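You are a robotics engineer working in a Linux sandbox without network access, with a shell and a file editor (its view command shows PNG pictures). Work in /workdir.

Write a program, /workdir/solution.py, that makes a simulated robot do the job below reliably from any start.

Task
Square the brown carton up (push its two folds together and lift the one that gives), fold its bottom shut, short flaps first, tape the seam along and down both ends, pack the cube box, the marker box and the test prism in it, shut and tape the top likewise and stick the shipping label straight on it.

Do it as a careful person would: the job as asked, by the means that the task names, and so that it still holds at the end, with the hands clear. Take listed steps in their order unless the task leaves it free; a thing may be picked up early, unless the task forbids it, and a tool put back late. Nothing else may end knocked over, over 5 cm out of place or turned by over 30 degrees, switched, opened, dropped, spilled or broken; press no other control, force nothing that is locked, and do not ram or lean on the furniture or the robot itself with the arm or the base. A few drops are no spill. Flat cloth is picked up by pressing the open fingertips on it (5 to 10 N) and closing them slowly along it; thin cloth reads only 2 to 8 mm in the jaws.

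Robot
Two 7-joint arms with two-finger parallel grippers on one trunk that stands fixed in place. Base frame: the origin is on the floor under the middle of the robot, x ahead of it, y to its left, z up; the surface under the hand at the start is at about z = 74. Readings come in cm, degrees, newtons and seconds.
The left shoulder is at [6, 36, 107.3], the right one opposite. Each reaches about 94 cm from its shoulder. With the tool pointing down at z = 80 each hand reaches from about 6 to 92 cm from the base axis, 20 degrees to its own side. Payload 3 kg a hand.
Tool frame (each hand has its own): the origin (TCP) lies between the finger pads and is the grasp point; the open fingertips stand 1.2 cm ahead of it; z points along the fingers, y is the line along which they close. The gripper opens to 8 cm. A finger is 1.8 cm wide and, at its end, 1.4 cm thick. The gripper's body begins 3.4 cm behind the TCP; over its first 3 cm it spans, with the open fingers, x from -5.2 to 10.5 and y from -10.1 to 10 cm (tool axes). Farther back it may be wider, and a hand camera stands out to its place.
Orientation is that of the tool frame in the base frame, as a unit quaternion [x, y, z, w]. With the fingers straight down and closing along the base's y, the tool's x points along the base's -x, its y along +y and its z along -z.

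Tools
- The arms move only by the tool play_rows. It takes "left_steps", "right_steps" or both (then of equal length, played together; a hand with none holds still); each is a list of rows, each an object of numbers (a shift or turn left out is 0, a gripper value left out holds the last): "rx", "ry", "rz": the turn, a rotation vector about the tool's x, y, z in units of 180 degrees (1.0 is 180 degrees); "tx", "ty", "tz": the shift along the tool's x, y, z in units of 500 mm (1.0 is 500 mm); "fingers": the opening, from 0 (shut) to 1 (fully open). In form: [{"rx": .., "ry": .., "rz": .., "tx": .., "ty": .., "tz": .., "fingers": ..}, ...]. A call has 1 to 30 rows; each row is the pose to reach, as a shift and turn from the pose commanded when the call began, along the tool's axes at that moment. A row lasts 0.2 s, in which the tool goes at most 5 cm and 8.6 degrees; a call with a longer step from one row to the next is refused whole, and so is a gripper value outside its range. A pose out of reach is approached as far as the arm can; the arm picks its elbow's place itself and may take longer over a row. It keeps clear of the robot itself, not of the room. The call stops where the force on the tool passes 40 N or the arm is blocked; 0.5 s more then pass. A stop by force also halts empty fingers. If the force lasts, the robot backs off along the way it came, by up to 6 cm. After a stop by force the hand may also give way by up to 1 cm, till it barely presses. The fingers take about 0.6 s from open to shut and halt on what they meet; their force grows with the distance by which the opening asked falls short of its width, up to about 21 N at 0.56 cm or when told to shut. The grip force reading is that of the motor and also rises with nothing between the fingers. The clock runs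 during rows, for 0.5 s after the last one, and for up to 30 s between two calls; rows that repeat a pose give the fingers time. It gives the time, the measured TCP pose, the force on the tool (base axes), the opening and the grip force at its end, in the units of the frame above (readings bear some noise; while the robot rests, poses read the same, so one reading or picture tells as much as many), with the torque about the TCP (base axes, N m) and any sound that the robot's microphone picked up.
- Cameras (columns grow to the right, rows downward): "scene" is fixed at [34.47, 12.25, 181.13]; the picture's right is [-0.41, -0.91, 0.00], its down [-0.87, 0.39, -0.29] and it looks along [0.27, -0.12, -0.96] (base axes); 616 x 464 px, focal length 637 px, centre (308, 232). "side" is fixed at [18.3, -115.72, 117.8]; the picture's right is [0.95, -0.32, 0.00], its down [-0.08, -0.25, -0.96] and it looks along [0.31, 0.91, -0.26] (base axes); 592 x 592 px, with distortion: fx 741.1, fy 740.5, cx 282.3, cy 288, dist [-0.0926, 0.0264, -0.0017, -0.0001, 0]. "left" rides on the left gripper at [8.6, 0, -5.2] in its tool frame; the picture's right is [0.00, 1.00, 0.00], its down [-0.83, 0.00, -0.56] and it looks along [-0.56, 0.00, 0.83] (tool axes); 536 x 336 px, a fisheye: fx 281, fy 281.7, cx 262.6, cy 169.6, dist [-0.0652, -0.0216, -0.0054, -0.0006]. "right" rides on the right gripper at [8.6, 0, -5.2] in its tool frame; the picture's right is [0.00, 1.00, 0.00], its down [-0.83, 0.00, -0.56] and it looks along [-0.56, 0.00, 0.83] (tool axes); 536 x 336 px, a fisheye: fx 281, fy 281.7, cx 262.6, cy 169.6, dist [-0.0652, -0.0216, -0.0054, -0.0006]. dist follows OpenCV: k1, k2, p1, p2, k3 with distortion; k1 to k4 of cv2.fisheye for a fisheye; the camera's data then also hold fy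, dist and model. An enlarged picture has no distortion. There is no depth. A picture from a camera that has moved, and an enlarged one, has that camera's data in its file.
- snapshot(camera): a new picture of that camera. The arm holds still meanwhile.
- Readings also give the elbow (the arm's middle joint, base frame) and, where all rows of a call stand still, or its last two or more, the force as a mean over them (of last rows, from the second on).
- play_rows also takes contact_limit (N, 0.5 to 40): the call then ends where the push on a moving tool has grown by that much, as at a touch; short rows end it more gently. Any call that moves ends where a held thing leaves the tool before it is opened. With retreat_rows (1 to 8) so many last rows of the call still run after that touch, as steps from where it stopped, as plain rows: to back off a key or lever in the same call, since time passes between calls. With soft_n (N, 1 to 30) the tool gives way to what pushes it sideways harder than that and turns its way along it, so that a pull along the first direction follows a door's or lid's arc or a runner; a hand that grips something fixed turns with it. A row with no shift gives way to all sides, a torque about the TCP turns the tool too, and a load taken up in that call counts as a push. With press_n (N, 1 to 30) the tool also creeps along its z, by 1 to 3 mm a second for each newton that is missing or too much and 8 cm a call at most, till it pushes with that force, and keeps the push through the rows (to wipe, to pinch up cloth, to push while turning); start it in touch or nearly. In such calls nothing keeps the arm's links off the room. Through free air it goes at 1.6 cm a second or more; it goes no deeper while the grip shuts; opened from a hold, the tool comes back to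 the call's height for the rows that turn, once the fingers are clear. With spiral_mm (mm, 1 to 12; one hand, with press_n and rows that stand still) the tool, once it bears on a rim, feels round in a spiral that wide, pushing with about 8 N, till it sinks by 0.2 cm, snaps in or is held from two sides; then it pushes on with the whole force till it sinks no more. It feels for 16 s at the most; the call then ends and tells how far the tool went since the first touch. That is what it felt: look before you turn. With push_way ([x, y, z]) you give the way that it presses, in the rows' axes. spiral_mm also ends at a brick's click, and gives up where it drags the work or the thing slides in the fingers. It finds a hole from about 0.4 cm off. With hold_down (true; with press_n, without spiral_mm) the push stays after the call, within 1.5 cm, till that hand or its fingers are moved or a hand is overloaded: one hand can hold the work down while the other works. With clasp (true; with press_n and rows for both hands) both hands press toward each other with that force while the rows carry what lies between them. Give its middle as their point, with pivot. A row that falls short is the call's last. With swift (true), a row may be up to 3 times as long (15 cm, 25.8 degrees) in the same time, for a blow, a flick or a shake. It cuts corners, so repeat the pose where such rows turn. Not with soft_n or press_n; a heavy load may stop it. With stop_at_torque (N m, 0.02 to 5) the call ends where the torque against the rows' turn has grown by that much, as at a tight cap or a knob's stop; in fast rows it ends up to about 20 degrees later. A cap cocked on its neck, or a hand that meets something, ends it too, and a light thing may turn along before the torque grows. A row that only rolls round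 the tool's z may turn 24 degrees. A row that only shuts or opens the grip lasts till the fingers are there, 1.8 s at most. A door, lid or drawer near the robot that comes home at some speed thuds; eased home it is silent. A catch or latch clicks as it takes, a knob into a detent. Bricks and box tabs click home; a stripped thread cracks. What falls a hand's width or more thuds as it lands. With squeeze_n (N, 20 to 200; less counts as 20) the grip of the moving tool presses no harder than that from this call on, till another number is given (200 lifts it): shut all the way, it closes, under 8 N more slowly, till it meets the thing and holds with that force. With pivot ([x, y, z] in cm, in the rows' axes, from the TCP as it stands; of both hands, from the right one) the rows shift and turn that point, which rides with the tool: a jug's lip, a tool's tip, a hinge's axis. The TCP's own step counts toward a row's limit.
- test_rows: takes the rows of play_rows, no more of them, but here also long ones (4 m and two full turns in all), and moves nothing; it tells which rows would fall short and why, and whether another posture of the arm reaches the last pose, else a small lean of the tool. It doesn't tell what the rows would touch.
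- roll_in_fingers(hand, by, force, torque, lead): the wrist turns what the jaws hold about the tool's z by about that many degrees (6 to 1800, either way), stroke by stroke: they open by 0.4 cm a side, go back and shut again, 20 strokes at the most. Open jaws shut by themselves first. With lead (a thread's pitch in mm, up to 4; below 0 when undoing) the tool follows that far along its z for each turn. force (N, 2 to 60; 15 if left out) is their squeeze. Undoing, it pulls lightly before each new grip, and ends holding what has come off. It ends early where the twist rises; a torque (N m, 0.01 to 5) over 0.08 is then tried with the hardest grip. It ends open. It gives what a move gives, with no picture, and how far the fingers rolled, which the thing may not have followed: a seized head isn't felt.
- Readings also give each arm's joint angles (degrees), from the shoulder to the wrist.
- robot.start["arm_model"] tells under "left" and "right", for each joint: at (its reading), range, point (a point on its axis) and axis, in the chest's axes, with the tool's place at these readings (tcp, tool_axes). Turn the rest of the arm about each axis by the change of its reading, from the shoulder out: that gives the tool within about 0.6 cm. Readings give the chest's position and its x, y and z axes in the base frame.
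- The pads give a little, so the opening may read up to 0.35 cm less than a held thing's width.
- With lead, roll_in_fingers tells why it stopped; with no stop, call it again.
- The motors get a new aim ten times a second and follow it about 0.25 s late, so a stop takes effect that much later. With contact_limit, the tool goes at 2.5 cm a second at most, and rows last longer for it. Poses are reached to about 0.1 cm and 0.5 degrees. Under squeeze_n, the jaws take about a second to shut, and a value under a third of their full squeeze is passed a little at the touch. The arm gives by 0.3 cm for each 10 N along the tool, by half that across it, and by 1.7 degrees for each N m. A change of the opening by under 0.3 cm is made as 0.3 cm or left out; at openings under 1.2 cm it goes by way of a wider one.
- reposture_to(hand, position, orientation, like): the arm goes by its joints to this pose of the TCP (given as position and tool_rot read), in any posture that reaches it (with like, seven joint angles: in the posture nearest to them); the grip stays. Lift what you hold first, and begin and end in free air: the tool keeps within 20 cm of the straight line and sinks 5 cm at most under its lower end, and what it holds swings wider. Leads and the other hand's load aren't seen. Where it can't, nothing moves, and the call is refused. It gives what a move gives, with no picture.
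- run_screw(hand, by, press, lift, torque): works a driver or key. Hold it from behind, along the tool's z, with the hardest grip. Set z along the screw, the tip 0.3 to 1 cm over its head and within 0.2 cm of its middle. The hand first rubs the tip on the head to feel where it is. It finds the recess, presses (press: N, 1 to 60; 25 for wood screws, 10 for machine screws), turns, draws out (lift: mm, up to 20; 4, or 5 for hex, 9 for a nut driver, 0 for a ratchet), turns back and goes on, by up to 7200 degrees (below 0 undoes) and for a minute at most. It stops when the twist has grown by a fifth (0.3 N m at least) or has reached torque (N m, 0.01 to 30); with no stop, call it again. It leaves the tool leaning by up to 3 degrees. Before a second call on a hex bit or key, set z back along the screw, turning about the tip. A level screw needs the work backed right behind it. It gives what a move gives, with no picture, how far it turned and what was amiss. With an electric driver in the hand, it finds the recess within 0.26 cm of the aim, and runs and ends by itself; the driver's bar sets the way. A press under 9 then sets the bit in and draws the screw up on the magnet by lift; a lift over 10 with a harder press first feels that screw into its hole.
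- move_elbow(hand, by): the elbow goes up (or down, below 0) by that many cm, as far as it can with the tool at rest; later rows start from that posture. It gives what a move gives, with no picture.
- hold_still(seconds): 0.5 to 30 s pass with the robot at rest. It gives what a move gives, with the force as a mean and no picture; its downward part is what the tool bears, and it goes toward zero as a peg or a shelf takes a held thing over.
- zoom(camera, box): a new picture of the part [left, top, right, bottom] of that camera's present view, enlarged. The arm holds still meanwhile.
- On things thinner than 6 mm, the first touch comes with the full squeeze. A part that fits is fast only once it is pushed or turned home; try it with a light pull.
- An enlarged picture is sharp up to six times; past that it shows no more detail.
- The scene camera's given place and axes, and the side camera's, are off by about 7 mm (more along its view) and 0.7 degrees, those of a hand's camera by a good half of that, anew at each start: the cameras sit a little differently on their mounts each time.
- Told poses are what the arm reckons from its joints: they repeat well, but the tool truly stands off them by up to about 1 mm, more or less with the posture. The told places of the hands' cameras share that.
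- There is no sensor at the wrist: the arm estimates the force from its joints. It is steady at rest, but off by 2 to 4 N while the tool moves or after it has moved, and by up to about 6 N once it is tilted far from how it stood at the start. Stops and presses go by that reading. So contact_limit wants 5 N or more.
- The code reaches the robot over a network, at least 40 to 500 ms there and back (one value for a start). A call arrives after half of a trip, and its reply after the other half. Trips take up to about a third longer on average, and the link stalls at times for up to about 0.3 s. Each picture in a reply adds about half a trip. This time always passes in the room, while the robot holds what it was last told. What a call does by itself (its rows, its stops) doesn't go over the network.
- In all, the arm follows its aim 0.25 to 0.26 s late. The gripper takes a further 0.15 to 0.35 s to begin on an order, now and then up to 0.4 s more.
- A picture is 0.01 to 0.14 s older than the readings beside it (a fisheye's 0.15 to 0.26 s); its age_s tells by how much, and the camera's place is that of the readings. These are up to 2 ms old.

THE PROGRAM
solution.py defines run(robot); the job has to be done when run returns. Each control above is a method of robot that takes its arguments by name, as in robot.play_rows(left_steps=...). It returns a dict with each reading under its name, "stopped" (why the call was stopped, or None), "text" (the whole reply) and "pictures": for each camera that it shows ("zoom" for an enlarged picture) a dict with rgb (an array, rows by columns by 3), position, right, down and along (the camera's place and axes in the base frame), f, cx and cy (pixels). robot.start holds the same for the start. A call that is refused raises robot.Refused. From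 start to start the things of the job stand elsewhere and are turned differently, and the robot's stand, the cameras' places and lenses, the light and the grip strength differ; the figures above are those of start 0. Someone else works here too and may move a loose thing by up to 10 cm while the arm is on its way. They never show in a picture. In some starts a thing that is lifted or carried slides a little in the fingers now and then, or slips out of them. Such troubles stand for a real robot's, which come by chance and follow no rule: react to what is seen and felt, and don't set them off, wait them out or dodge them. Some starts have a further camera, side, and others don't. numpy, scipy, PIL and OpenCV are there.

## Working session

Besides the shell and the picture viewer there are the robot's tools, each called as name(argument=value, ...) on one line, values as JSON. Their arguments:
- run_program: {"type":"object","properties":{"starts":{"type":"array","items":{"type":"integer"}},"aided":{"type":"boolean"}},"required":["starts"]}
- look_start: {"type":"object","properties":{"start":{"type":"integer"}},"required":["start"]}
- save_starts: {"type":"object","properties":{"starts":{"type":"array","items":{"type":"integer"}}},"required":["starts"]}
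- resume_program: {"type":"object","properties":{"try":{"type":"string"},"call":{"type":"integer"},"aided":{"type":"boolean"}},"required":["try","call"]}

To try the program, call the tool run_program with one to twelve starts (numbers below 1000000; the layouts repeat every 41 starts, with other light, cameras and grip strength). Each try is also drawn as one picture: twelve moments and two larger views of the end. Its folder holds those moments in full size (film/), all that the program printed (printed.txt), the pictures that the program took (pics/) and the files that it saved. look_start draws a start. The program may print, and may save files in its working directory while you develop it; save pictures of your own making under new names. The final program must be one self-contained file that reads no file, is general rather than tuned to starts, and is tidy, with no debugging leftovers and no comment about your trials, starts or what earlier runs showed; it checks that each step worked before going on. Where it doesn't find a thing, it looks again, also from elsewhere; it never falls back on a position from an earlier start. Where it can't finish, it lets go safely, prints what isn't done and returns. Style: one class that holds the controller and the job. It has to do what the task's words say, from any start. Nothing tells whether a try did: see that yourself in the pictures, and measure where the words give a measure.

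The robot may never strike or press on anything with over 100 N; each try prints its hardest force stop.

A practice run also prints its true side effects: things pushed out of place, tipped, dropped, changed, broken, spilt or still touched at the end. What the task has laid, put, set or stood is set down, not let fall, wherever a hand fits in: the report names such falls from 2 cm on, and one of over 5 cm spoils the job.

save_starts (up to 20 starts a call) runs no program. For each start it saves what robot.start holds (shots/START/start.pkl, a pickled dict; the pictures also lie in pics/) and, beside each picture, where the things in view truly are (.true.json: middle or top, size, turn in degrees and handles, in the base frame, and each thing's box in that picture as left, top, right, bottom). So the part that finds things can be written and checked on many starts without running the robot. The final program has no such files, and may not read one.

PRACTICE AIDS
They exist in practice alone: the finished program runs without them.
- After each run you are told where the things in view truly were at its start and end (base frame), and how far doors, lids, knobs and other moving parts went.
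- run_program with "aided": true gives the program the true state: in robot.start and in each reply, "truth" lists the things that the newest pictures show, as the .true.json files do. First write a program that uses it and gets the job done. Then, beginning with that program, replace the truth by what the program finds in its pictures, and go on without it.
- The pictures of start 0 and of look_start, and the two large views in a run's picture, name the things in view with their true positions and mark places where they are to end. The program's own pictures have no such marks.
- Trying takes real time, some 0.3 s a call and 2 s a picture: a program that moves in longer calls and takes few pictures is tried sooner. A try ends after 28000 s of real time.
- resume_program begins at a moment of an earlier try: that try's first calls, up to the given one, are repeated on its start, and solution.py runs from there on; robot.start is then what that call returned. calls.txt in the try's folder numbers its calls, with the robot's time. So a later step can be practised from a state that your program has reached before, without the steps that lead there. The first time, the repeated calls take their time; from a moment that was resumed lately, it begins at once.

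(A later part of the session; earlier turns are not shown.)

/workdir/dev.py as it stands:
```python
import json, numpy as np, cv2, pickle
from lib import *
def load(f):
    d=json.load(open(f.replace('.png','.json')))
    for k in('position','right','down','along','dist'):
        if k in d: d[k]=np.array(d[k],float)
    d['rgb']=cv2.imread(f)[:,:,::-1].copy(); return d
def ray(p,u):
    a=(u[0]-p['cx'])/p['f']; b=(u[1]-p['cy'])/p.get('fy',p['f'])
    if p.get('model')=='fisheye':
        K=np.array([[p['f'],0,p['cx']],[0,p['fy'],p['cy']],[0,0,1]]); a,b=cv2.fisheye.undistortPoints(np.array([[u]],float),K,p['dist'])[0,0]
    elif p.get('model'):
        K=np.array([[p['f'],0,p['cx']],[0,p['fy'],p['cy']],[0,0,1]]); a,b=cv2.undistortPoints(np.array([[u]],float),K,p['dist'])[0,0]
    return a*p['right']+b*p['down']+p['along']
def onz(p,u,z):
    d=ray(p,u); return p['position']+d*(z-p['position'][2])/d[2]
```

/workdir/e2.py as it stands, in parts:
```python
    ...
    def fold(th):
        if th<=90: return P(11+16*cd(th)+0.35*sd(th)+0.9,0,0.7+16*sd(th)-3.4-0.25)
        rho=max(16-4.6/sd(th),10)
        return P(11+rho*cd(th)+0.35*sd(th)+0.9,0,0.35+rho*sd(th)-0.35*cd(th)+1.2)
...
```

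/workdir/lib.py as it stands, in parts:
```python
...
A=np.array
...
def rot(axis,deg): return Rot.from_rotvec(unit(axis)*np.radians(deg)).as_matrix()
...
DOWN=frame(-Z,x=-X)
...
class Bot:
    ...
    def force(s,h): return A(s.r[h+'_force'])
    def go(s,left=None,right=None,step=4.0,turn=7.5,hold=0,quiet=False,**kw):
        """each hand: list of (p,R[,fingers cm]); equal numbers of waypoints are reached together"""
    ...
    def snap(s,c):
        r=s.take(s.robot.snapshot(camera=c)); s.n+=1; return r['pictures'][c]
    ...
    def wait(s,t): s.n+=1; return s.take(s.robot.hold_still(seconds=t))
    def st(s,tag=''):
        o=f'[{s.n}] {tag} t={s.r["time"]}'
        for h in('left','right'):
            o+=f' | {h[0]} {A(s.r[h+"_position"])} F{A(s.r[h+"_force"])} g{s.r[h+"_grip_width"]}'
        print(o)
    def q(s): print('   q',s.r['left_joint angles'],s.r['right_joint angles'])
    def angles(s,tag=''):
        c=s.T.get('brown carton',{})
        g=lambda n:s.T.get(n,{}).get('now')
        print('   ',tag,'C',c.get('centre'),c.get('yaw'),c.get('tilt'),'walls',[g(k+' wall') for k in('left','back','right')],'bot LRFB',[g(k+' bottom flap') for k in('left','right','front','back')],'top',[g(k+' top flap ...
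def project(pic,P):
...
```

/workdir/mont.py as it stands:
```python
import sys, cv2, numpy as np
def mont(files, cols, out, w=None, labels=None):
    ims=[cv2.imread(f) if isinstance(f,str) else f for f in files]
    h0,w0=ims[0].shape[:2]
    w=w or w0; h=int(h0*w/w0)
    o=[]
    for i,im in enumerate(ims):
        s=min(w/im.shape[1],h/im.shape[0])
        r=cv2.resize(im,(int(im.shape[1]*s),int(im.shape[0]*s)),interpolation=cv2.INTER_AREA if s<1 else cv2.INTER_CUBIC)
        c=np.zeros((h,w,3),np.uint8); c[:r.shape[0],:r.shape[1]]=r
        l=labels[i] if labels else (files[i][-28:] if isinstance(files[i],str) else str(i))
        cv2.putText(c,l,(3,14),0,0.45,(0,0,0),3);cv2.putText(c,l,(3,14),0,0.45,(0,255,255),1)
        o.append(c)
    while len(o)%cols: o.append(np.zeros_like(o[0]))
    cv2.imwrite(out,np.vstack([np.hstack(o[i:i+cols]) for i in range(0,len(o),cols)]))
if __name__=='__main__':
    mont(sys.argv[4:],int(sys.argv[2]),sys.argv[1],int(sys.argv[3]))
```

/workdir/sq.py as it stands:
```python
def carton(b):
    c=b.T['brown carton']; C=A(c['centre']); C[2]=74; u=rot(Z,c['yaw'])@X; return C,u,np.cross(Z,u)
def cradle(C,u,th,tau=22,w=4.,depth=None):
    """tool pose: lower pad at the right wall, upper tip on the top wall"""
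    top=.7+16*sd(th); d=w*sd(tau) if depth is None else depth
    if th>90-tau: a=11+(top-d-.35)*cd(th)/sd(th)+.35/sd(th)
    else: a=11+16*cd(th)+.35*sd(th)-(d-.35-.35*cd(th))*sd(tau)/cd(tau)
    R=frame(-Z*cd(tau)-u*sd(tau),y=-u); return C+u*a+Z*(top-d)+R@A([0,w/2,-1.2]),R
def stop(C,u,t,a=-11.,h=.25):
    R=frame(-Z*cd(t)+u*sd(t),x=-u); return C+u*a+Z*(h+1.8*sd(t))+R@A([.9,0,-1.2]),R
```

View /workdir/v/a.png

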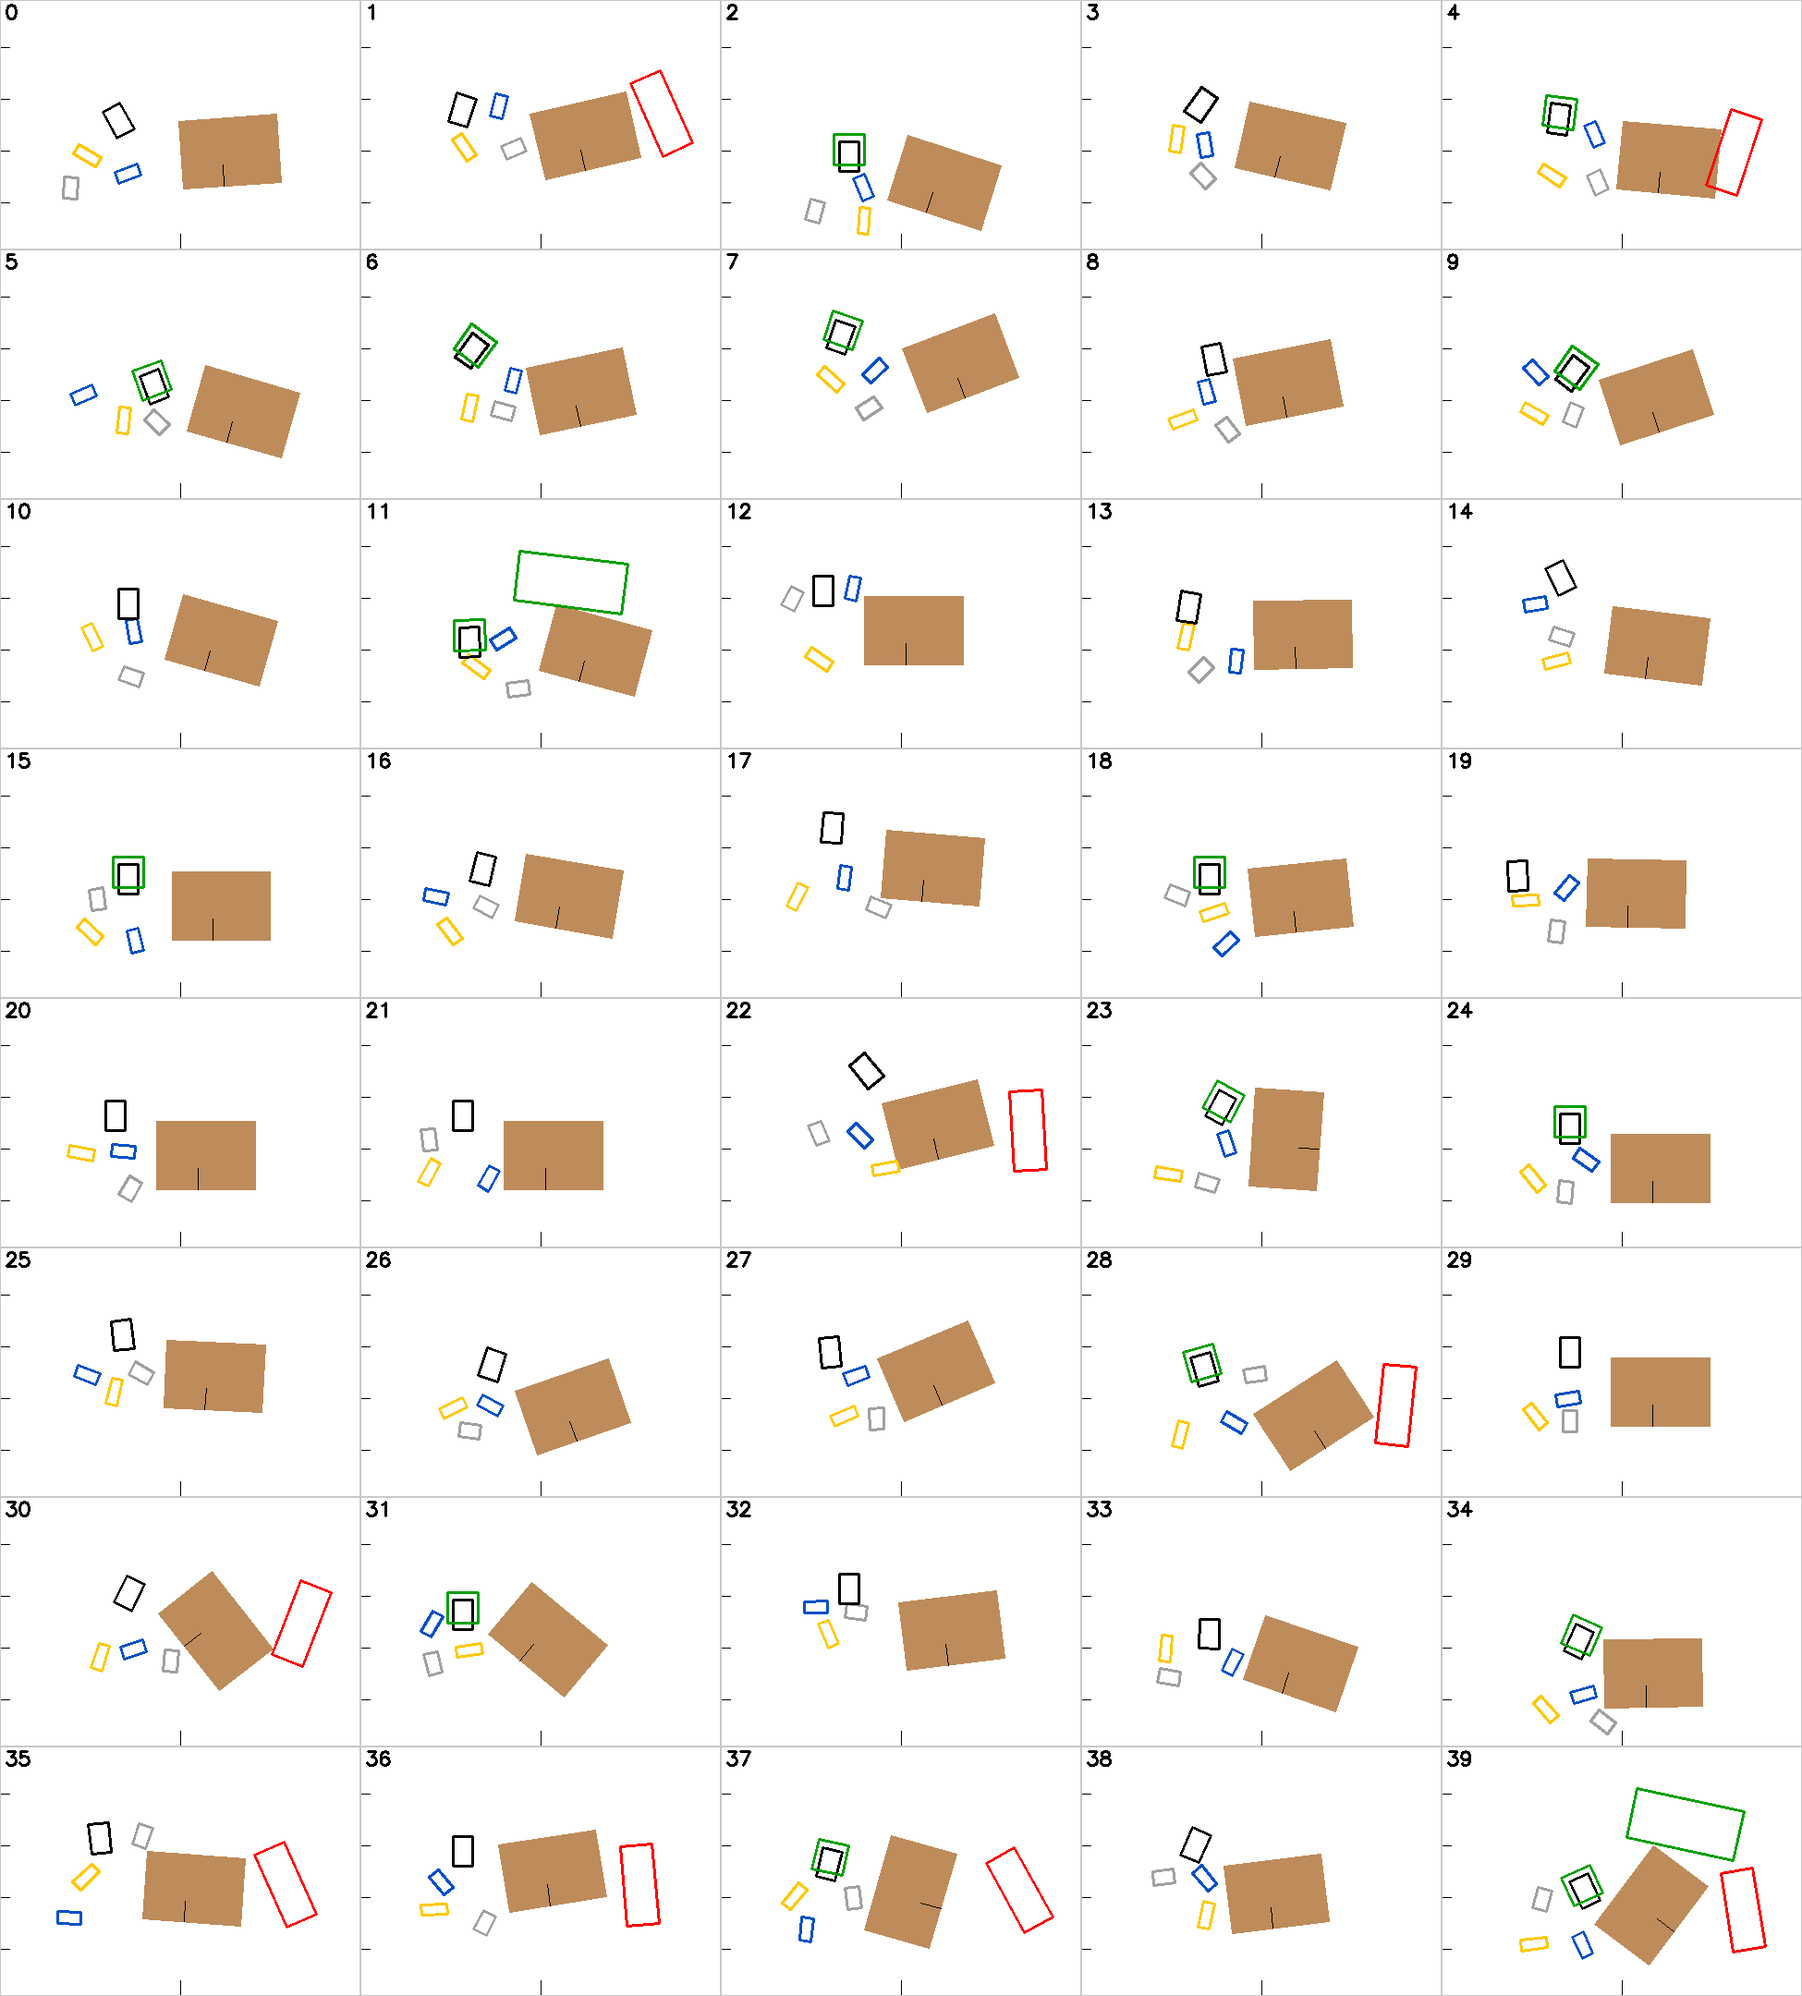

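```bash
cd /workdir; sed -i '1a import os\nif __name__=="__main__" and os.path.exists(sys.argv[1]): os.remove(sys.argv[1])' mont.py; python3 mont.py v/a.png 2 600 runs/018_start0/pics/024_side.png runs/018_start0/pics/030_side.png
```

```text
(no output)
```

View /workdir/v/a.png

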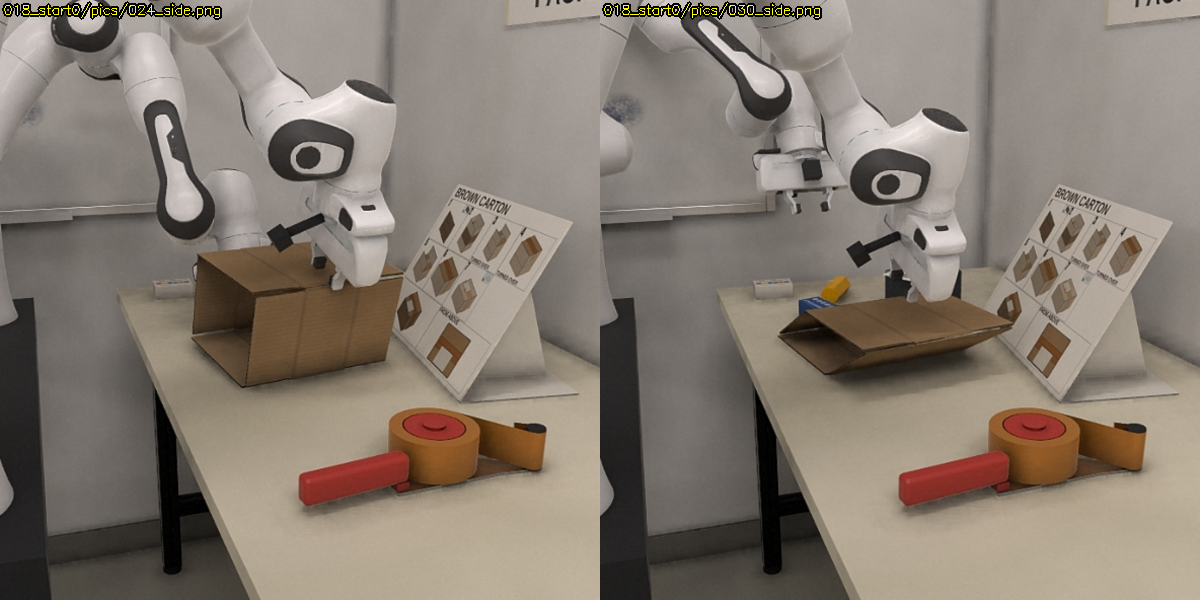

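```bash
cd /workdir; cat > e7.py <<'E'
def run(robot):
    b=Bot(robot)
    for x,z in((56,105),(60,88)):
        b.go(left=([x,36,z],DOWN),right=([x,-36,z+3],DOWN),hold=2); b.q()
        for a in(-50,-65,-80,-95,-110,-80,-40,0):
            r=b.go(left=([x,36,z],rot(Z,a)@DOWN),right=([x,-36,z+3],rot(Z,a)@DOWN),hold=2); print(a,b.force('left'),b.force('right'),end=''); b.q()
            if r['stopped']: break
E
./mk e7.py
```

```text
(no output)
```

run_program(starts=[0], aided=true)

```text
start 0: the program ran to its end; ended at 35 s after 18 calls; force stops 0; side effects: none; picture: runs/019_start0/film.png
truly, at the start (base frame, cm): brown carton middle [59.2, -11.2, 74.2], turned -86.0 degrees; cube box middle [45.8, 42.3, 75.5], turned -3.0 degrees; brown carton inside top [54.8, -11.6, 82.3], turned -86.0 degrees; marker box middle [51.3, 20.2, 75.7], turned 110.0 degrees; test prism middle [58.3, 35.9, 75.8], turned 150.0 degrees; shipping label middle [71.8, 23.9, 81.5], turned -61.0 degrees; brown carton left bottom flap middle [50.3, -8.9, 74.8], turned to 0.0 degrees (shut 90.0, open 0.0); brown carton front bottom flap middle [50.1, -11.9, 74.2], turned to 0.0 degrees (shut 90.0, open 0.0); brown carton left wall middle [59.0, -8.2, 74.8], turned to 2.0 degrees (shut 90.0, open 0.0); brown carton back bottom flap middle [51.3, -27.9, 75.1], turned to 0.0 degrees (shut 90.0, open 0.0); brown carton back wall middle [60.4, -27.2, 75.1], turned to 178.0 degrees (shut 90.0, open 0.0); brown carton right bottom flap middle [51.9, -30.8, 74.5], turned to -0.0 degrees (shut 90.0, open 0.0); brown carton right wall middle [60.7, -30.2, 74.5], turned to 2.0 degrees (shut 90.0, open 0.0); brown carton left top flap middle [67.7, -7.6, 74.8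], turned to 0.0 degrees (shut 90.0, open 0.0); brown carton front top flap middle [68.3, -10.5, 74.2], turned to 0.0 degrees (shut 90.0, open 0.0); brown carton back top flap middle [69.5, -26.5, 75.1], turned to 0.0 degrees (shut 90.0, open 0.0)
truly, at the end (base frame, cm): brown carton middle [59.2, -11.2, 74.2], turned -86.0 degrees; cube box middle [45.8, 42.3, 75.5], turned -3.0 degrees; brown carton inside top [54.8, -11.6, 82.3], turned -86.0 degrees; marker box middle [51.3, 20.2, 75.7], turned 110.0 degrees; test prism middle [58.3, 35.9, 75.8], turned 150.0 degrees; shipping label middle [71.8, 23.9, 81.5], turned -61.0 degrees; red tape gun middle [57.9, -45.0, 76.9], turned 9.0 degrees; brown carton right wall middle [60.7, -30.2, 74.5], turned to 2.0 degrees (shut 90.0, open 0.0); brown carton back wall middle [60.4, -27.2, 75.1], turned to 178.0 degrees (shut 90.0, open 0.0); brown carton right bottom flap middle [51.9, -30.8, 74.5], turned to -0.0 degrees (shut 90.0, open 0.0); brown carton back bottom flap middle [51.3, -27.9, 75.1], turned to 0.0 degrees (shut 90.0, open 0.0); label feeder middle [74.1, 25.1, 77.7], turned -61.0 degrees; brown carton back top flap middle [69.5, -26.5, 75.1], turned to 0.0 degrees (shut 90.0, open 0.0); brown carton front bottom flap middle [50.1, -11.9, 74.2], turned to 0.0 degrees (shut 90.0, open 0.0); brown carton front top flap middle [68.3, -10.5, 74.2], turned to 0.0 degrees (shut 90.0, open 0.0); brown carton left wall middle [59.0, -8.2, 74.8], turned to 2.0 degrees (shut 90.0, open 0.0)
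truly, parts that move: brown carton left bottom flap turns from 90 (shut) to 0 (open) degrees: 0 at the start, 0 to 0 on the way, 0 at the end; brown carton front bottom flap turns from 90 (shut) to 0 (open) degrees: 0 at the start, 0 to 0 on the way, 0 at the end; brown carton left wall turns from 90 (shut) to 0 (open) degrees: 2 at the start, 2 to 2 on the way, 2 at the end; brown carton back bottom flap turns from 90 (shut) to 0 (open) degrees: 0 at the start, 0 to 0 on the way, 0 at the end; brown carton back wall turns from 90 (shut) to 0 (open) degrees: 178 at the start, 178 to 178 on the way, 178 at the end; brown carton right bottom flap turns from 90 (shut) to 0 (open) degrees: -0 at the start, -0 to -0 on the way, -0 at the end; brown carton right wall turns from 90 (shut) to 0 (open) degrees: 2 at the start, 2 to 2 on the way, 2 at the end; brown carton left top flap turns from 90 (shut) to 0 (open) degrees: 0 at the start, 0 to 0 on the way, 0 at the end
   q [0.5, -6.7, -0.5, 129.7, -0.1, 56.9, 0.0] [5.8, -8.4, -5.7, 126.8, -0.9, 61.6, 0.6]
-50 [-1.1  0.2  0.7] [0.4 0.  0.3]   q [3.1, -6.7, -3.0, 129.7, -0.4, 57.1, -49.8] [2.4, -8.5, -2.3, 127.0, -0.5, 61.5, 50.4]
-65 [0.4 0.6 1.3] [-0.1  0.9  0.7]   q [3.8, -6.7, -3.7, 129.6, -0.5, 57.1, -64.5] [1.4, -8.5, -1.4, 127.0, -0.4, 61.5, 65.2]
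-80 [ 0.5  0.4 -0.1] [ 0.2 -0.4  0.6]   q [4.6, -6.7, -4.5, 129.6, -0.6, 57.1, -79.5] [0.4, -8.5, -0.4, 126.9, -0.2, 61.6, 80.0]
-95 [-0.3  0.3  0.7] [1.4 0.2 0.4]   q [5.4, -6.7, -5.3, 129.6, -0.8, 57.1, -94.4] [-0.6, -8.4, 0.6, 126.9, -0.1, 61.7, 94.8]
-110 [0.  0.7 1. ] [-0.7  0.  -0.1]   q [6.2, -6.7, -6.0, 129.6, -0.9, 57.1, -109.1] [-1.6, -8.4, 1.6, 126.9, 0.1, 61.7, 109.7]
-80 [-0.5  0.5  0.3] [-0.5 -0.6  0. ]   q [4.6, -6.7, -4.5, 129.6, -0.6, 57.1, -79.7] [0.1, -8.5, -0.1, 127.0, -0.2, 61.6, 80.0]
-40 [1.1 0.9 1. ] [0.4 0.4 0.9]   q [2.5, -6.7, -2.4, 129.7, -0.3, 57.0, -39.6] [2.5, -8.5, -2.5, 127.0, -0.4, 61.5, 40.2]
0 [0.5 1.3 0.3] [-0.7 -0.3  0.3]   q [0.4, -6.8, -0.3, 129.8, 0.0, 56.8, 0.2] [4.9, -8.4, -4.8, 126.9, -0.7, 61.6, 0.3]
   q [0.4, 15.6, -0.3, 129.6, 0.2, 34.7, 0.0] [4.5, 12.2, -4.5, 129.1, 1.7, 38.9, -1.5]
-50 [-0.8 -0.3  0.4] [ 0.2 -0.4  0.7]   q [-6.7, 15.7, 6.6, 129.5, -3.3, 34.9, -47.5] [9.8, 12.3, -9.8, 129.2, 3.5, 38.7, 47.6]
-65 [-0.5  0.6  0.4] [-0.9  0.7  0.4]   q [-8.9, 15.8, 8.8, 129.5, -4.3, 34.9, -62.1] [11.5, 12.3, -11.4, 129.2, 4.0, 38.7, 62.1]
-80 [1.  0.4 0.9] [-0.7 -0.2  0.8]   q [-11.0, 15.9, 10.8, 129.5, -5.5, 34.9, -75.9] [13.1, 12.4, -13.1, 129.2, 4.5, 38.7, 76.6]
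-95 [-0.3  0.1  0.9] [-0.6 -0.2  0.6]   q [-13.2, 16.1, 13.0, 129.5, -6.6, 34.9, -90.2] [14.7, 12.5, -14.8, 129.2, 5.0, 38.8, 91.3]
-110 [ 0.8 -0.6  0.8] [-0.5  0.3  0.6]   q [-15.4, 16.2, 15.1, 129.4, -7.7, 35.0, -104.3] [16.4, 12.6, -16.4, 129.1, 5.6, 38.8, 106.0]
-80 [-0.5  0.6  1.9] [-0.6 -0.1  0. ]   q [-11.1, 15.9, 10.9, 129.5, -5.4, 34.9, -76.2] [12.9, 12.4, -12.9, 129.1, 4.5, 38.7, 76.7]
-40 [0.  1.  1.1] [-0.7  0.5  1.1]   q [-5.4, 15.7, 5.3, 129.5, -2.5, 34.8, -38.3] [8.3, 12.3, -8.3, 129.1, 3.0, 38.8, 37.8]
0 [ 0.4 -0.4 -0.1] [0.3 0.5 0.5]   q [0.4, 15.8, -0.3, 129.3, 0.0, 35.2, 0.2] [3.8, 12.2, -3.8, 129.1, 1.5, 38.9, -1.1]
```

```bash
cd /workdir; python3 - <<'E'
from dev import *
p=load('runs/018_start0/pics/024_side.png'); k=592/600
print('table corner',onz(p,A([120,292])*k,74),'far corner',onz(p,A([400,268])*k,74),'floor line',onz(p,A([60,556])*k,0),onz(p,A([210,540])*k,0), 'back edge',onz(p,A([590,345])*k,74))
E
```

```text
table corner [34.86 48.78 74.  ] far corner [104.67  49.59  74.  ] floor line [16.03 62.82  0.  ] [55.4  58.15  0.  ] back edge [109.77 -14.83  74.  ]
```

```bash
cd /workdir; python3 - <<'E'
from dev import *
from mont import mont
import os
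if os.path.exists('v/a.png'): os.remove('v/a.png')
ims=[];L=[]
for s in range(0,40,3):
    p=load(f'shots/{s}/pics/000_side.png'); im=p['rgb'][:,:,::-1].copy()
    for y,c in((50,(0,0,255)),(60,(0,255,0)),(70,(255,0,0))):
        for z in(0,74):
            u=project(p,[[x,y,z] for x in np.arange(-10 if z==0 else 30,110,5.)]); cv2.polylines(im,[np.int32(u)],0,c,1)
    ims.append(im); L.append(f"{s} {p['position'].round()}")
mont(ims[:12],4,'v/a.png',440,L)
E
```

```text
(no output)
```

View /workdir/v/a.png

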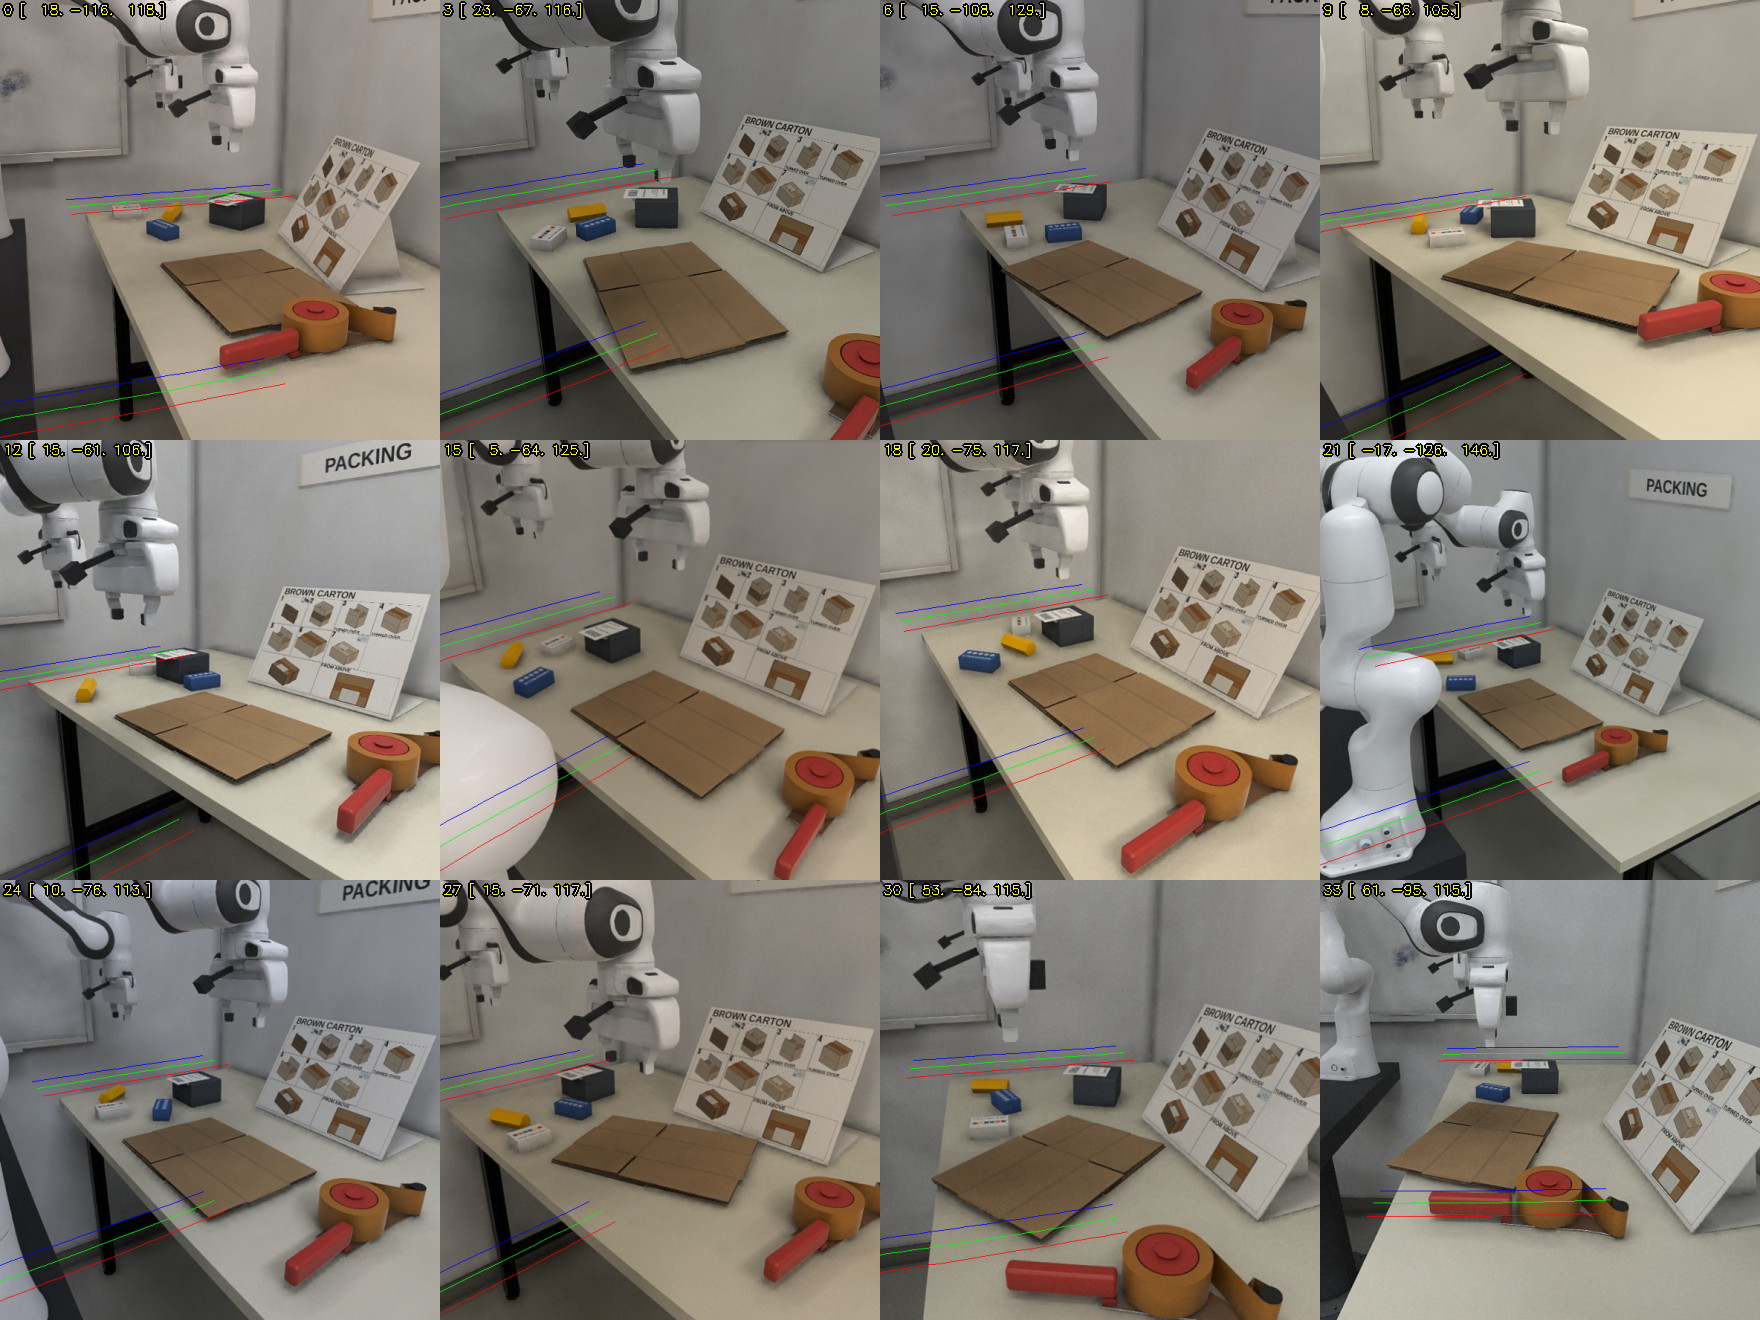

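```bash
cd /workdir
cat > e6.py <<'E'
def run(robot):
    b=Bot(robot); b.snap('side'); C,u,v=carton(b)
    RR=cradle(C,u,80)[1]; b.cmd['right']=(b.cmd['right'][0]-Z*.1-u*.15,RR)
    b.go(right=(cradle(C,u,82)[0]+Z*.2,RR),step=.3,hold=2); b.st('seat'); b.angles()
    pl,RL=b.cmd['left']; b.go(left=[(pl-u*1+Z*2,RL),(pl-u*8+Z*16,stop(C,u,0)[1]),(pl-u*14+Z*20,None)],step=2); b.st('left away'); b.snap('side'); b.angles()
    for a,e in((82,92),(92,105),(105,120),(120,135),(135,148)):
        b.go(right=[(cradle(C,u,t)[0]+Z*.2,RR) for t in np.linspace(a,e,10)],step=1,hold=2); b.st(f'th{e}'); b.snap('side'); b.angles()
    b.go(right=[(cradle(C,u,t)[0]+Z*.5,RR) for t in np.arange(148,88,-4)]+[(cradle(C,u,90)[0]+Z*5+u*3,RR)],step=1); b.wait(1); b.snap('side'); b.angles('released')
E
./mk sq.py e6.py
```

```text
(no output)
```

resume_program(try="017_start0", call=17, aided=true)

```text
start 0: the program ran to its end; ended at 64 s after 17 calls; force stops 2, the hardest at 48 N; side effects: parcel right is still touched; parcel back is still touched; picture: runs/020_start0/film.png
truly, at the start (base frame, cm): brown carton middle [59.2, -11.2, 74.2], turned -86.0 degrees; cube box middle [45.8, 42.3, 75.5], turned -3.0 degrees; brown carton inside top [54.8, -11.6, 82.3], turned -86.0 degrees; marker box middle [51.3, 20.2, 75.7], turned 110.0 degrees; test prism middle [58.3, 35.9, 75.8], turned 150.0 degrees; shipping label middle [71.8, 23.9, 81.5], turned -61.0 degrees; brown carton left bottom flap middle [50.3, -8.9, 74.8], turned to 0.0 degrees (shut 90.0, open 0.0); brown carton front bottom flap middle [50.1, -11.9, 74.2], turned to 0.0 degrees (shut 90.0, open 0.0); brown carton left wall middle [59.0, -8.2, 74.8], turned to 2.0 degrees (shut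 90.0, open 0.0); brown carton back bottom flap middle [51.3, -27.9, 75.1], turned to 0.0 degrees (shut 90.0, open 0.0); brown carton back wall middle [60.4, -27.2, 75.1], turned to 178.0 degrees (shut 90.0, open 0.0); brown carton right bottom flap middle [51.9, -30.8, 74.5], turned to -0.0 degrees (shut 90.0, open 0.0); brown carton right wall middle [60.7, -30.2, 74.5], turned to 2.0 degrees (shut 90.0, open 0.0); brown carton left top flap middle [67.7, -7.6, 74.8], turned to 0.0 degrees (shut 90.0, open 0.0); brown carton front top flap middle [68.3, -10.5, 74.2], turned to 0.0 degrees (shut 90.0, open 0.0); brown carton back top flap middle [69.5, -26.5, 75.1], turned to 0.0 degrees (shut 90.0, open 0.0)
truly, at the end (base frame, cm): brown carton middle [57.6, 0.0, 74.2], turned -81.0 degrees; cube box middle [45.8, 42.3, 75.5], turned -3.0 degrees; brown carton inside top [53.2, -0.7, 82.3], turned -81.0 degrees; marker box middle [51.3, 20.5, 75.7], turned 110.0 degrees; shipping label middle [71.8, 23.9, 81.5], turned -61.0 degrees; brown carton right wall middle [58.5, -5.4, 80.1], turned to 135.0 degrees (shut 90.0, open 0.0); brown carton back wall middle [55.7, 11.2, 85.8], turned to 45.0 degrees (shut 90.0, open 0.0); brown carton right top flap middle [67.1, -3.9, 80.1], turned to -0.0 degrees (shut 90.0, open 0.0); brown carton right bottom flap middle [49.9, -6.8, 80.1], turned to -0.0 degrees (shut 90.0, open 0.0); brown carton back top flap middle [64.8, 12.7, 85.8], turned to 0.1 degrees (shut 90.0, open 0.0); brown carton back bottom flap middle [46.7, 9.7, 85.8], turned to 0.1 degrees (shut 90.0, open 0.0); brown carton front top flap middle [66.6, 1.5, 74.2], turned to 0.1 degrees (shut 90.0, open 0.0); brown carton front bottom flap middle [48.6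, -1.5, 74.2], turned to 0.2 degrees (shut 90.0, open 0.0); brown carton left wall middle [54.9, 16.6, 79.9], turned to 135.0 degrees (shut 90.0, open 0.0); brown carton left top flap middle [63.5, 18.0, 79.9], turned to 0.2 degrees (shut 90.0, open 0.0); brown carton left bottom flap middle [46.2, 15.1, 79.9], turned to 0.0 degrees (shut 90.0, open 0.0)
truly, parts that move: brown carton left bottom flap turns from 90 (shut) to 0 (open) degrees: 0 at the start, 0 to 0 on the way, 0 at the end; brown carton front bottom flap turns from 90 (shut) to 0 (open) degrees: 0 at the start, 0 to 0.3 on the way, 0.2 at the end; brown carton left wall turns from 90 (shut) to 0 (open) degrees: 2 at the start, 2 to 135 on the way, 135 at the end; brown carton back bottom flap turns from 90 (shut) to 0 (open) degrees: 0 at the start, 0 to 0.1 on the way, 0.1 at the end; brown carton back wall turns from 90 (shut) to 0 (open) degrees: 178 at the start, 45 to 178 on the way, 45 at the end; brown carton right bottom flap turns from 90 (shut) to 0 (open) degrees: -0 at the start, -0 to -0 on the way, -0 at the end; brown carton right wall turns from 90 (shut) to 0 (open) degrees: 2 at the start, 2 to 135 on the way, 135 at the end; brown carton left top flap turns from 90 (shut) to 0 (open) degrees: 0 at the start, 0 to 0.2 on the way, 0.2 at the end
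[2] seat t=39.5 | l [55.51 11.73 76.57] F[-3.8  8.9 18.4] g5.0 | r [ 59.45 -13.23  91.96] F[ -1.8 -11.9  19.1] g4.14
     C [57.4, -1.0, 74.9] -81.0 4 walls [83.5, 96.5, 83.5] bot LRFB [0.0, -0.0, 0.3, 0.0] top [0.0, -0.0, 0.1, 0.0]
[3] left away t=43.2 | l [53.32 26.04 95.15] F[-1.3 -1.2  0.8] g5.0 | r [ 59.45 -12.93  91.99] F[-2.8 -4.6 21.9] g3.97
     C [57.4, -0.9, 74.2] -81.0 0 walls [80.6, 99.4, 80.6] bot LRFB [0.0, -0.0, 0.2, 0.1] top [0.0, -0.0, 0.1, 0.1]
[5] th92 t=46.6 | l [53.32 26.03 95.13] F[-1.5 -1.   0.9] g5.0 | r [ 58.97 -10.14  92.24] F[-1.7 -2.5 24.8] g3.88
     C [57.4, -0.9, 74.2] -81.0 0 walls [91.0, 89.0, 91.0] bot LRFB [0.0, -0.0, 0.2, 0.1] top [0.0, -0.0, 0.1, 0.1]
[7] th105 t=50.1 | l [53.35 26.03 95.12] F[-1.3 -0.6  0.9] g5.0 | r [58.28 -6.82 90.8 ] F[-2.1  1.4  6.8] g4.1
     C [57.2, 0.5, 74.2] -81.0 0 walls [100.3, 79.7, 100.3] bot LRFB [0.0, -0.0, 0.2, 0.1] top [0.0, -0.0, 0.1, 0.1]
[9] th120 t=53.6 | l [53.34 26.03 95.12] F[-1.3 -0.8  0.8] g5.0 | r [57.77 -3.16 89.49] F[-0.8  4.1 13.4] g4.28
     C [57.2, 0.5, 74.2] -81.0 0 walls [115.2, 64.8, 115.2] bot LRFB [0.0, -0.0, 0.2, 0.1] top [0.0, -0.0, 0.1, 0.1]
[11] th135 t=57.1 | l [53.36 26.02 95.11] F[-1.5 -0.2  0.3] g5.0 | r [57.28 -0.78 86.4 ] F[ 0.7 -0.3  3.1] g4.07
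     C [57.3, -0.8, 74.2] -81.0 0 walls [135.0, 45.0, 135.0] bot LRFB [0.0, -0.0, 0.2, 0.1] top [0.0, -0.0, 0.1, 0.1]
   ! 13 stopped in row 9 (right hand): the force on the tool passed its limit at 44 N (the readings are from after the stop); the commanded pose is now the measured one []
[13] th148 t=59.9 | l [53.36 26.04 95.11] F[-1.2 -0.5  0.1] g5.0 | r [57.63 -0.04 86.37] F[0.4 0.3 3.4] g4.05
     C [57.6, -0.1, 74.2] -81.0 0 walls [135.0, 45.0, 135.0] bot LRFB [0.0, -0.0, 0.2, 0.1] top [0.0, -0.0, 0.1, 0.1]
   ! 15 stopped in row 4 (right hand): the force on the tool passed its limit at 48 N (the readings are from after the stop); the commanded pose is now the measured one []
    released C [57.6, 0.0, 74.2] -81.0 0 walls [135.0, 45.0, 135.0] bot LRFB [0.0, -0.0, 0.2, 0.1] top [0.2, -0.0, 0.1, 0.1]
```

```bash
cd /workdir; cat runs/020_start0/calls.txt | tail -9; cat > e6.py <<'E'
def run(robot):
    b=Bot(robot); b.snap('side'); C,u,v=carton(b); b.angles()
    RR=cradle(C,u,80)[1]
    def release():
        b.go(right=[(cradle(C,u,t)[0]+Z*.6,RR) for t in np.arange(132,68,-4)]+[(cradle(C,u,70)[0]+Z*3+u*2,RR)],step=1); b.wait(1); b.snap('side'); b.angles('released')
    release(); b.wait(20); b.snap('side'); b.angles('20s'); C,u,v=carton(b); t0=b.T['right wall']['now']
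    b.go(right=[(cradle(C,u,t0)[0]+Z*2+u*1,RR),(cradle(C,u,t0)[0]+Z*.2,RR)],step=.5,hold=2); b.st('seat'); b.angles()
    b.go(right=[(cradle(C,u,t)[0]+Z*.2,RR) for t in np.linspace(t0,134,22)],step=1,hold=2); b.st('over'); b.angles()
    b.wait(30); b.st('held'); release()
E
./mk sq.py e6.py
```

```text
26 53.6 s play_rows
27 53.8 s snapshot
28 57.1 s play_rows
29 57.4 s snapshot
30 59.9 s play_rows
31 60.1 s snapshot
32 61.6 s play_rows
33 63.3 s hold_still
34 63.5 s snapshot
```

resume_program(try="020_start0", call=28, aided=true)

```text
start 0: the program ran to its end; ended at 142 s after 15 calls; force stops 0; side effects: none; picture: runs/021_start0/film.png
truly, at the start (base frame, cm): brown carton middle [59.2, -11.2, 74.2], turned -86.0 degrees; cube box middle [45.8, 42.3, 75.5], turned -3.0 degrees; brown carton inside top [54.8, -11.6, 82.3], turned -86.0 degrees; marker box middle [51.3, 20.2, 75.7], turned 110.0 degrees; test prism middle [58.3, 35.9, 75.8], turned 150.0 degrees; shipping label middle [71.8, 23.9, 81.5], turned -61.0 degrees; brown carton left bottom flap middle [50.3, -8.9, 74.8], turned to 0.0 degrees (shut 90.0, open 0.0); brown carton front bottom flap middle [50.1, -11.9, 74.2], turned to 0.0 degrees (shut 90.0, open 0.0); brown carton left wall middle [59.0, -8.2, 74.8], turned to 2.0 degrees (shut 90.0, open 0.0); brown carton back bottom flap middle [51.3, -27.9, 75.1], turned to 0.0 degrees (shut 90.0, open 0.0); brown carton back wall middle [60.4, -27.2, 75.1], turned to 178.0 degrees (shut 90.0, open 0.0); brown carton right bottom flap middle [51.9, -30.8, 74.5], turned to -0.0 degrees (shut 90.0, open 0.0); brown carton right wall middle [60.7, -30.2, 74.5], turned to 2.0 degrees (shut 90.0, open 0.0);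 brown carton left top flap middle [67.7, -7.6, 74.8], turned to 0.0 degrees (shut 90.0, open 0.0); brown carton front top flap middle [68.3, -10.5, 74.2], turned to 0.0 degrees (shut 90.0, open 0.0); brown carton back top flap middle [69.5, -26.5, 75.1], turned to 0.0 degrees (shut 90.0, open 0.0)
truly, at the end (base frame, cm): brown carton middle [57.1, 0.8, 74.2], turned -81.0 degrees; cube box middle [45.8, 42.3, 75.5], turned -3.0 degrees; marker box middle [51.3, 20.5, 75.7], turned 110.0 degrees; shipping label middle [71.8, 23.9, 81.5], turned -61.0 degrees; brown carton right wall middle [58.9, -10.3, 82.4], turned to 89.8 degrees (shut 90.0, open 0.0); brown carton right bottom flap middle [50.3, -11.7, 82.3], turned to -0.0 degrees (shut 90.0, open 0.0); brown carton right top flap middle [67.5, -8.9, 82.3], turned to -0.0 degrees (shut 90.0, open 0.0); brown carton back wall middle [57.1, 0.7, 90.5], turned to 90.2 degrees (shut 90.0, open 0.0); brown carton left wall middle [55.3, 11.8, 82.4], turned to 89.8 degrees (shut 90.0, open 0.0); brown carton back bottom flap middle [48.1, -0.7, 90.5], turned to 0.1 degrees (shut 90.0, open 0.0); brown carton back top flap middle [66.1, 2.2, 90.5], turned to 0.1 degrees (shut 90.0, open 0.0); brown carton left top flap middle [64.0, 13.2, 82.4], turned to -0.0 degrees (shut 90.0, open 0.0); brown carton left bottom flap middle [46.7, 10.4, 82.4], turned to -0.0 degrees (shut 90.0, open 0.0); label feeder middle [74.1, 25.1, 77.7], turned -61.0 degrees; brown carton front bottom flap middle [48.1, -0.7, 74.2], turned to 0.2 degrees (shut 90.0, open 0.0); brown carton front top flap middle [66.1, 2.2, 74.2], turned to 0.1 degrees (shut 90.0, open 0.0)
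truly, parts that move: brown carton left bottom flap turns from 90 (shut) to 0 (open) degrees: 0 at the start, 0 to 0 on the way, -0 at the end; brown carton front bottom flap turns from 90 (shut) to 0 (open) degrees: 0 at the start, 0 to 0.3 on the way, 0.2 at the end; brown carton left wall turns from 90 (shut) to 0 (open) degrees: 2 at the start, 2 to 135 on the way, 89.8 at the end; brown carton back bottom flap turns from 90 (shut) to 0 (open) degrees: 0 at the start, 0 to 0.1 on the way, 0.1 at the end; brown carton back wall turns from 90 (shut) to 0 (open) degrees: 178 at the start, 45 to 178 on the way, 90.2 at the end; brown carton right bottom flap turns from 90 (shut) to 0 (open) degrees: -0 at the start, -0 to -0 on the way, -0 at the end; brown carton right wall turns from 90 (shut) to 0 (open) degrees: 2 at the start, 2 to 135 on the way, 89.8 at the end; brown carton left top flap turns from 90 (shut) to 0 (open) degrees: 0 at the start, 0 to 0 on the way, -0 at the end
     C [57.3, -0.8, 74.2] -81.0 0 walls [135.0, 45.0, 135.0] bot LRFB [0.0, -0.0, 0.2, 0.1] top [0.0, -0.0, 0.1, 0.1]
    released C [57.3, 0.1, 74.2] -81.0 0 walls [80.5, 99.5, 80.5] bot LRFB [0.0, -0.0, 0.2, 0.1] top [0.0, -0.0, 0.1, 0.1]
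    20s C [57.3, 0.1, 74.2] -81.0 0 walls [80.5, 99.5, 80.5] bot LRFB [0.0, -0.0, 0.2, 0.1] top [0.0, -0.0, 0.1, 0.1]
[8] seat t=93.4 | l [53.34 26.03 95.12] F[-1.1  0.3  0.6] g5.0 | r [ 59.22 -12.15  90.97] F[1.  0.4 0.8] g4.05
     C [57.3, 0.1, 74.2] -81.0 0 walls [80.8, 99.2, 80.8] bot LRFB [0.0, -0.0, 0.2, 0.1] top [0.0, -0.0, 0.1, 0.1]
[10] over t=100.2 | l [53.34 26.03 95.12] F[-1.3 -0.1  0.8] g5.0 | r [57.31  0.02 86.74] F[0.2 1.2 1.7] g4.01
     C [57.2, 0.2, 74.2] -81.0 0 walls [133.2, 46.8, 133.2] bot LRFB [0.0, -0.0, 0.2, 0.1] top [0.0, -0.0, 0.1, 0.1]
[11] held t=130.9 | l [53.34 26.03 95.12] F[-1.1 -0.2  0.8] g5.0 | r [57.32  0.02 86.73] F[0.6 1.2 1.7] g4.01
    released C [57.1, 0.8, 74.2] -81.0 0 walls [89.8, 90.2, 89.8] bot LRFB [-0.0, -0.0, 0.2, 0.1] top [-0.0, -0.0, 0.1, 0.1]
```

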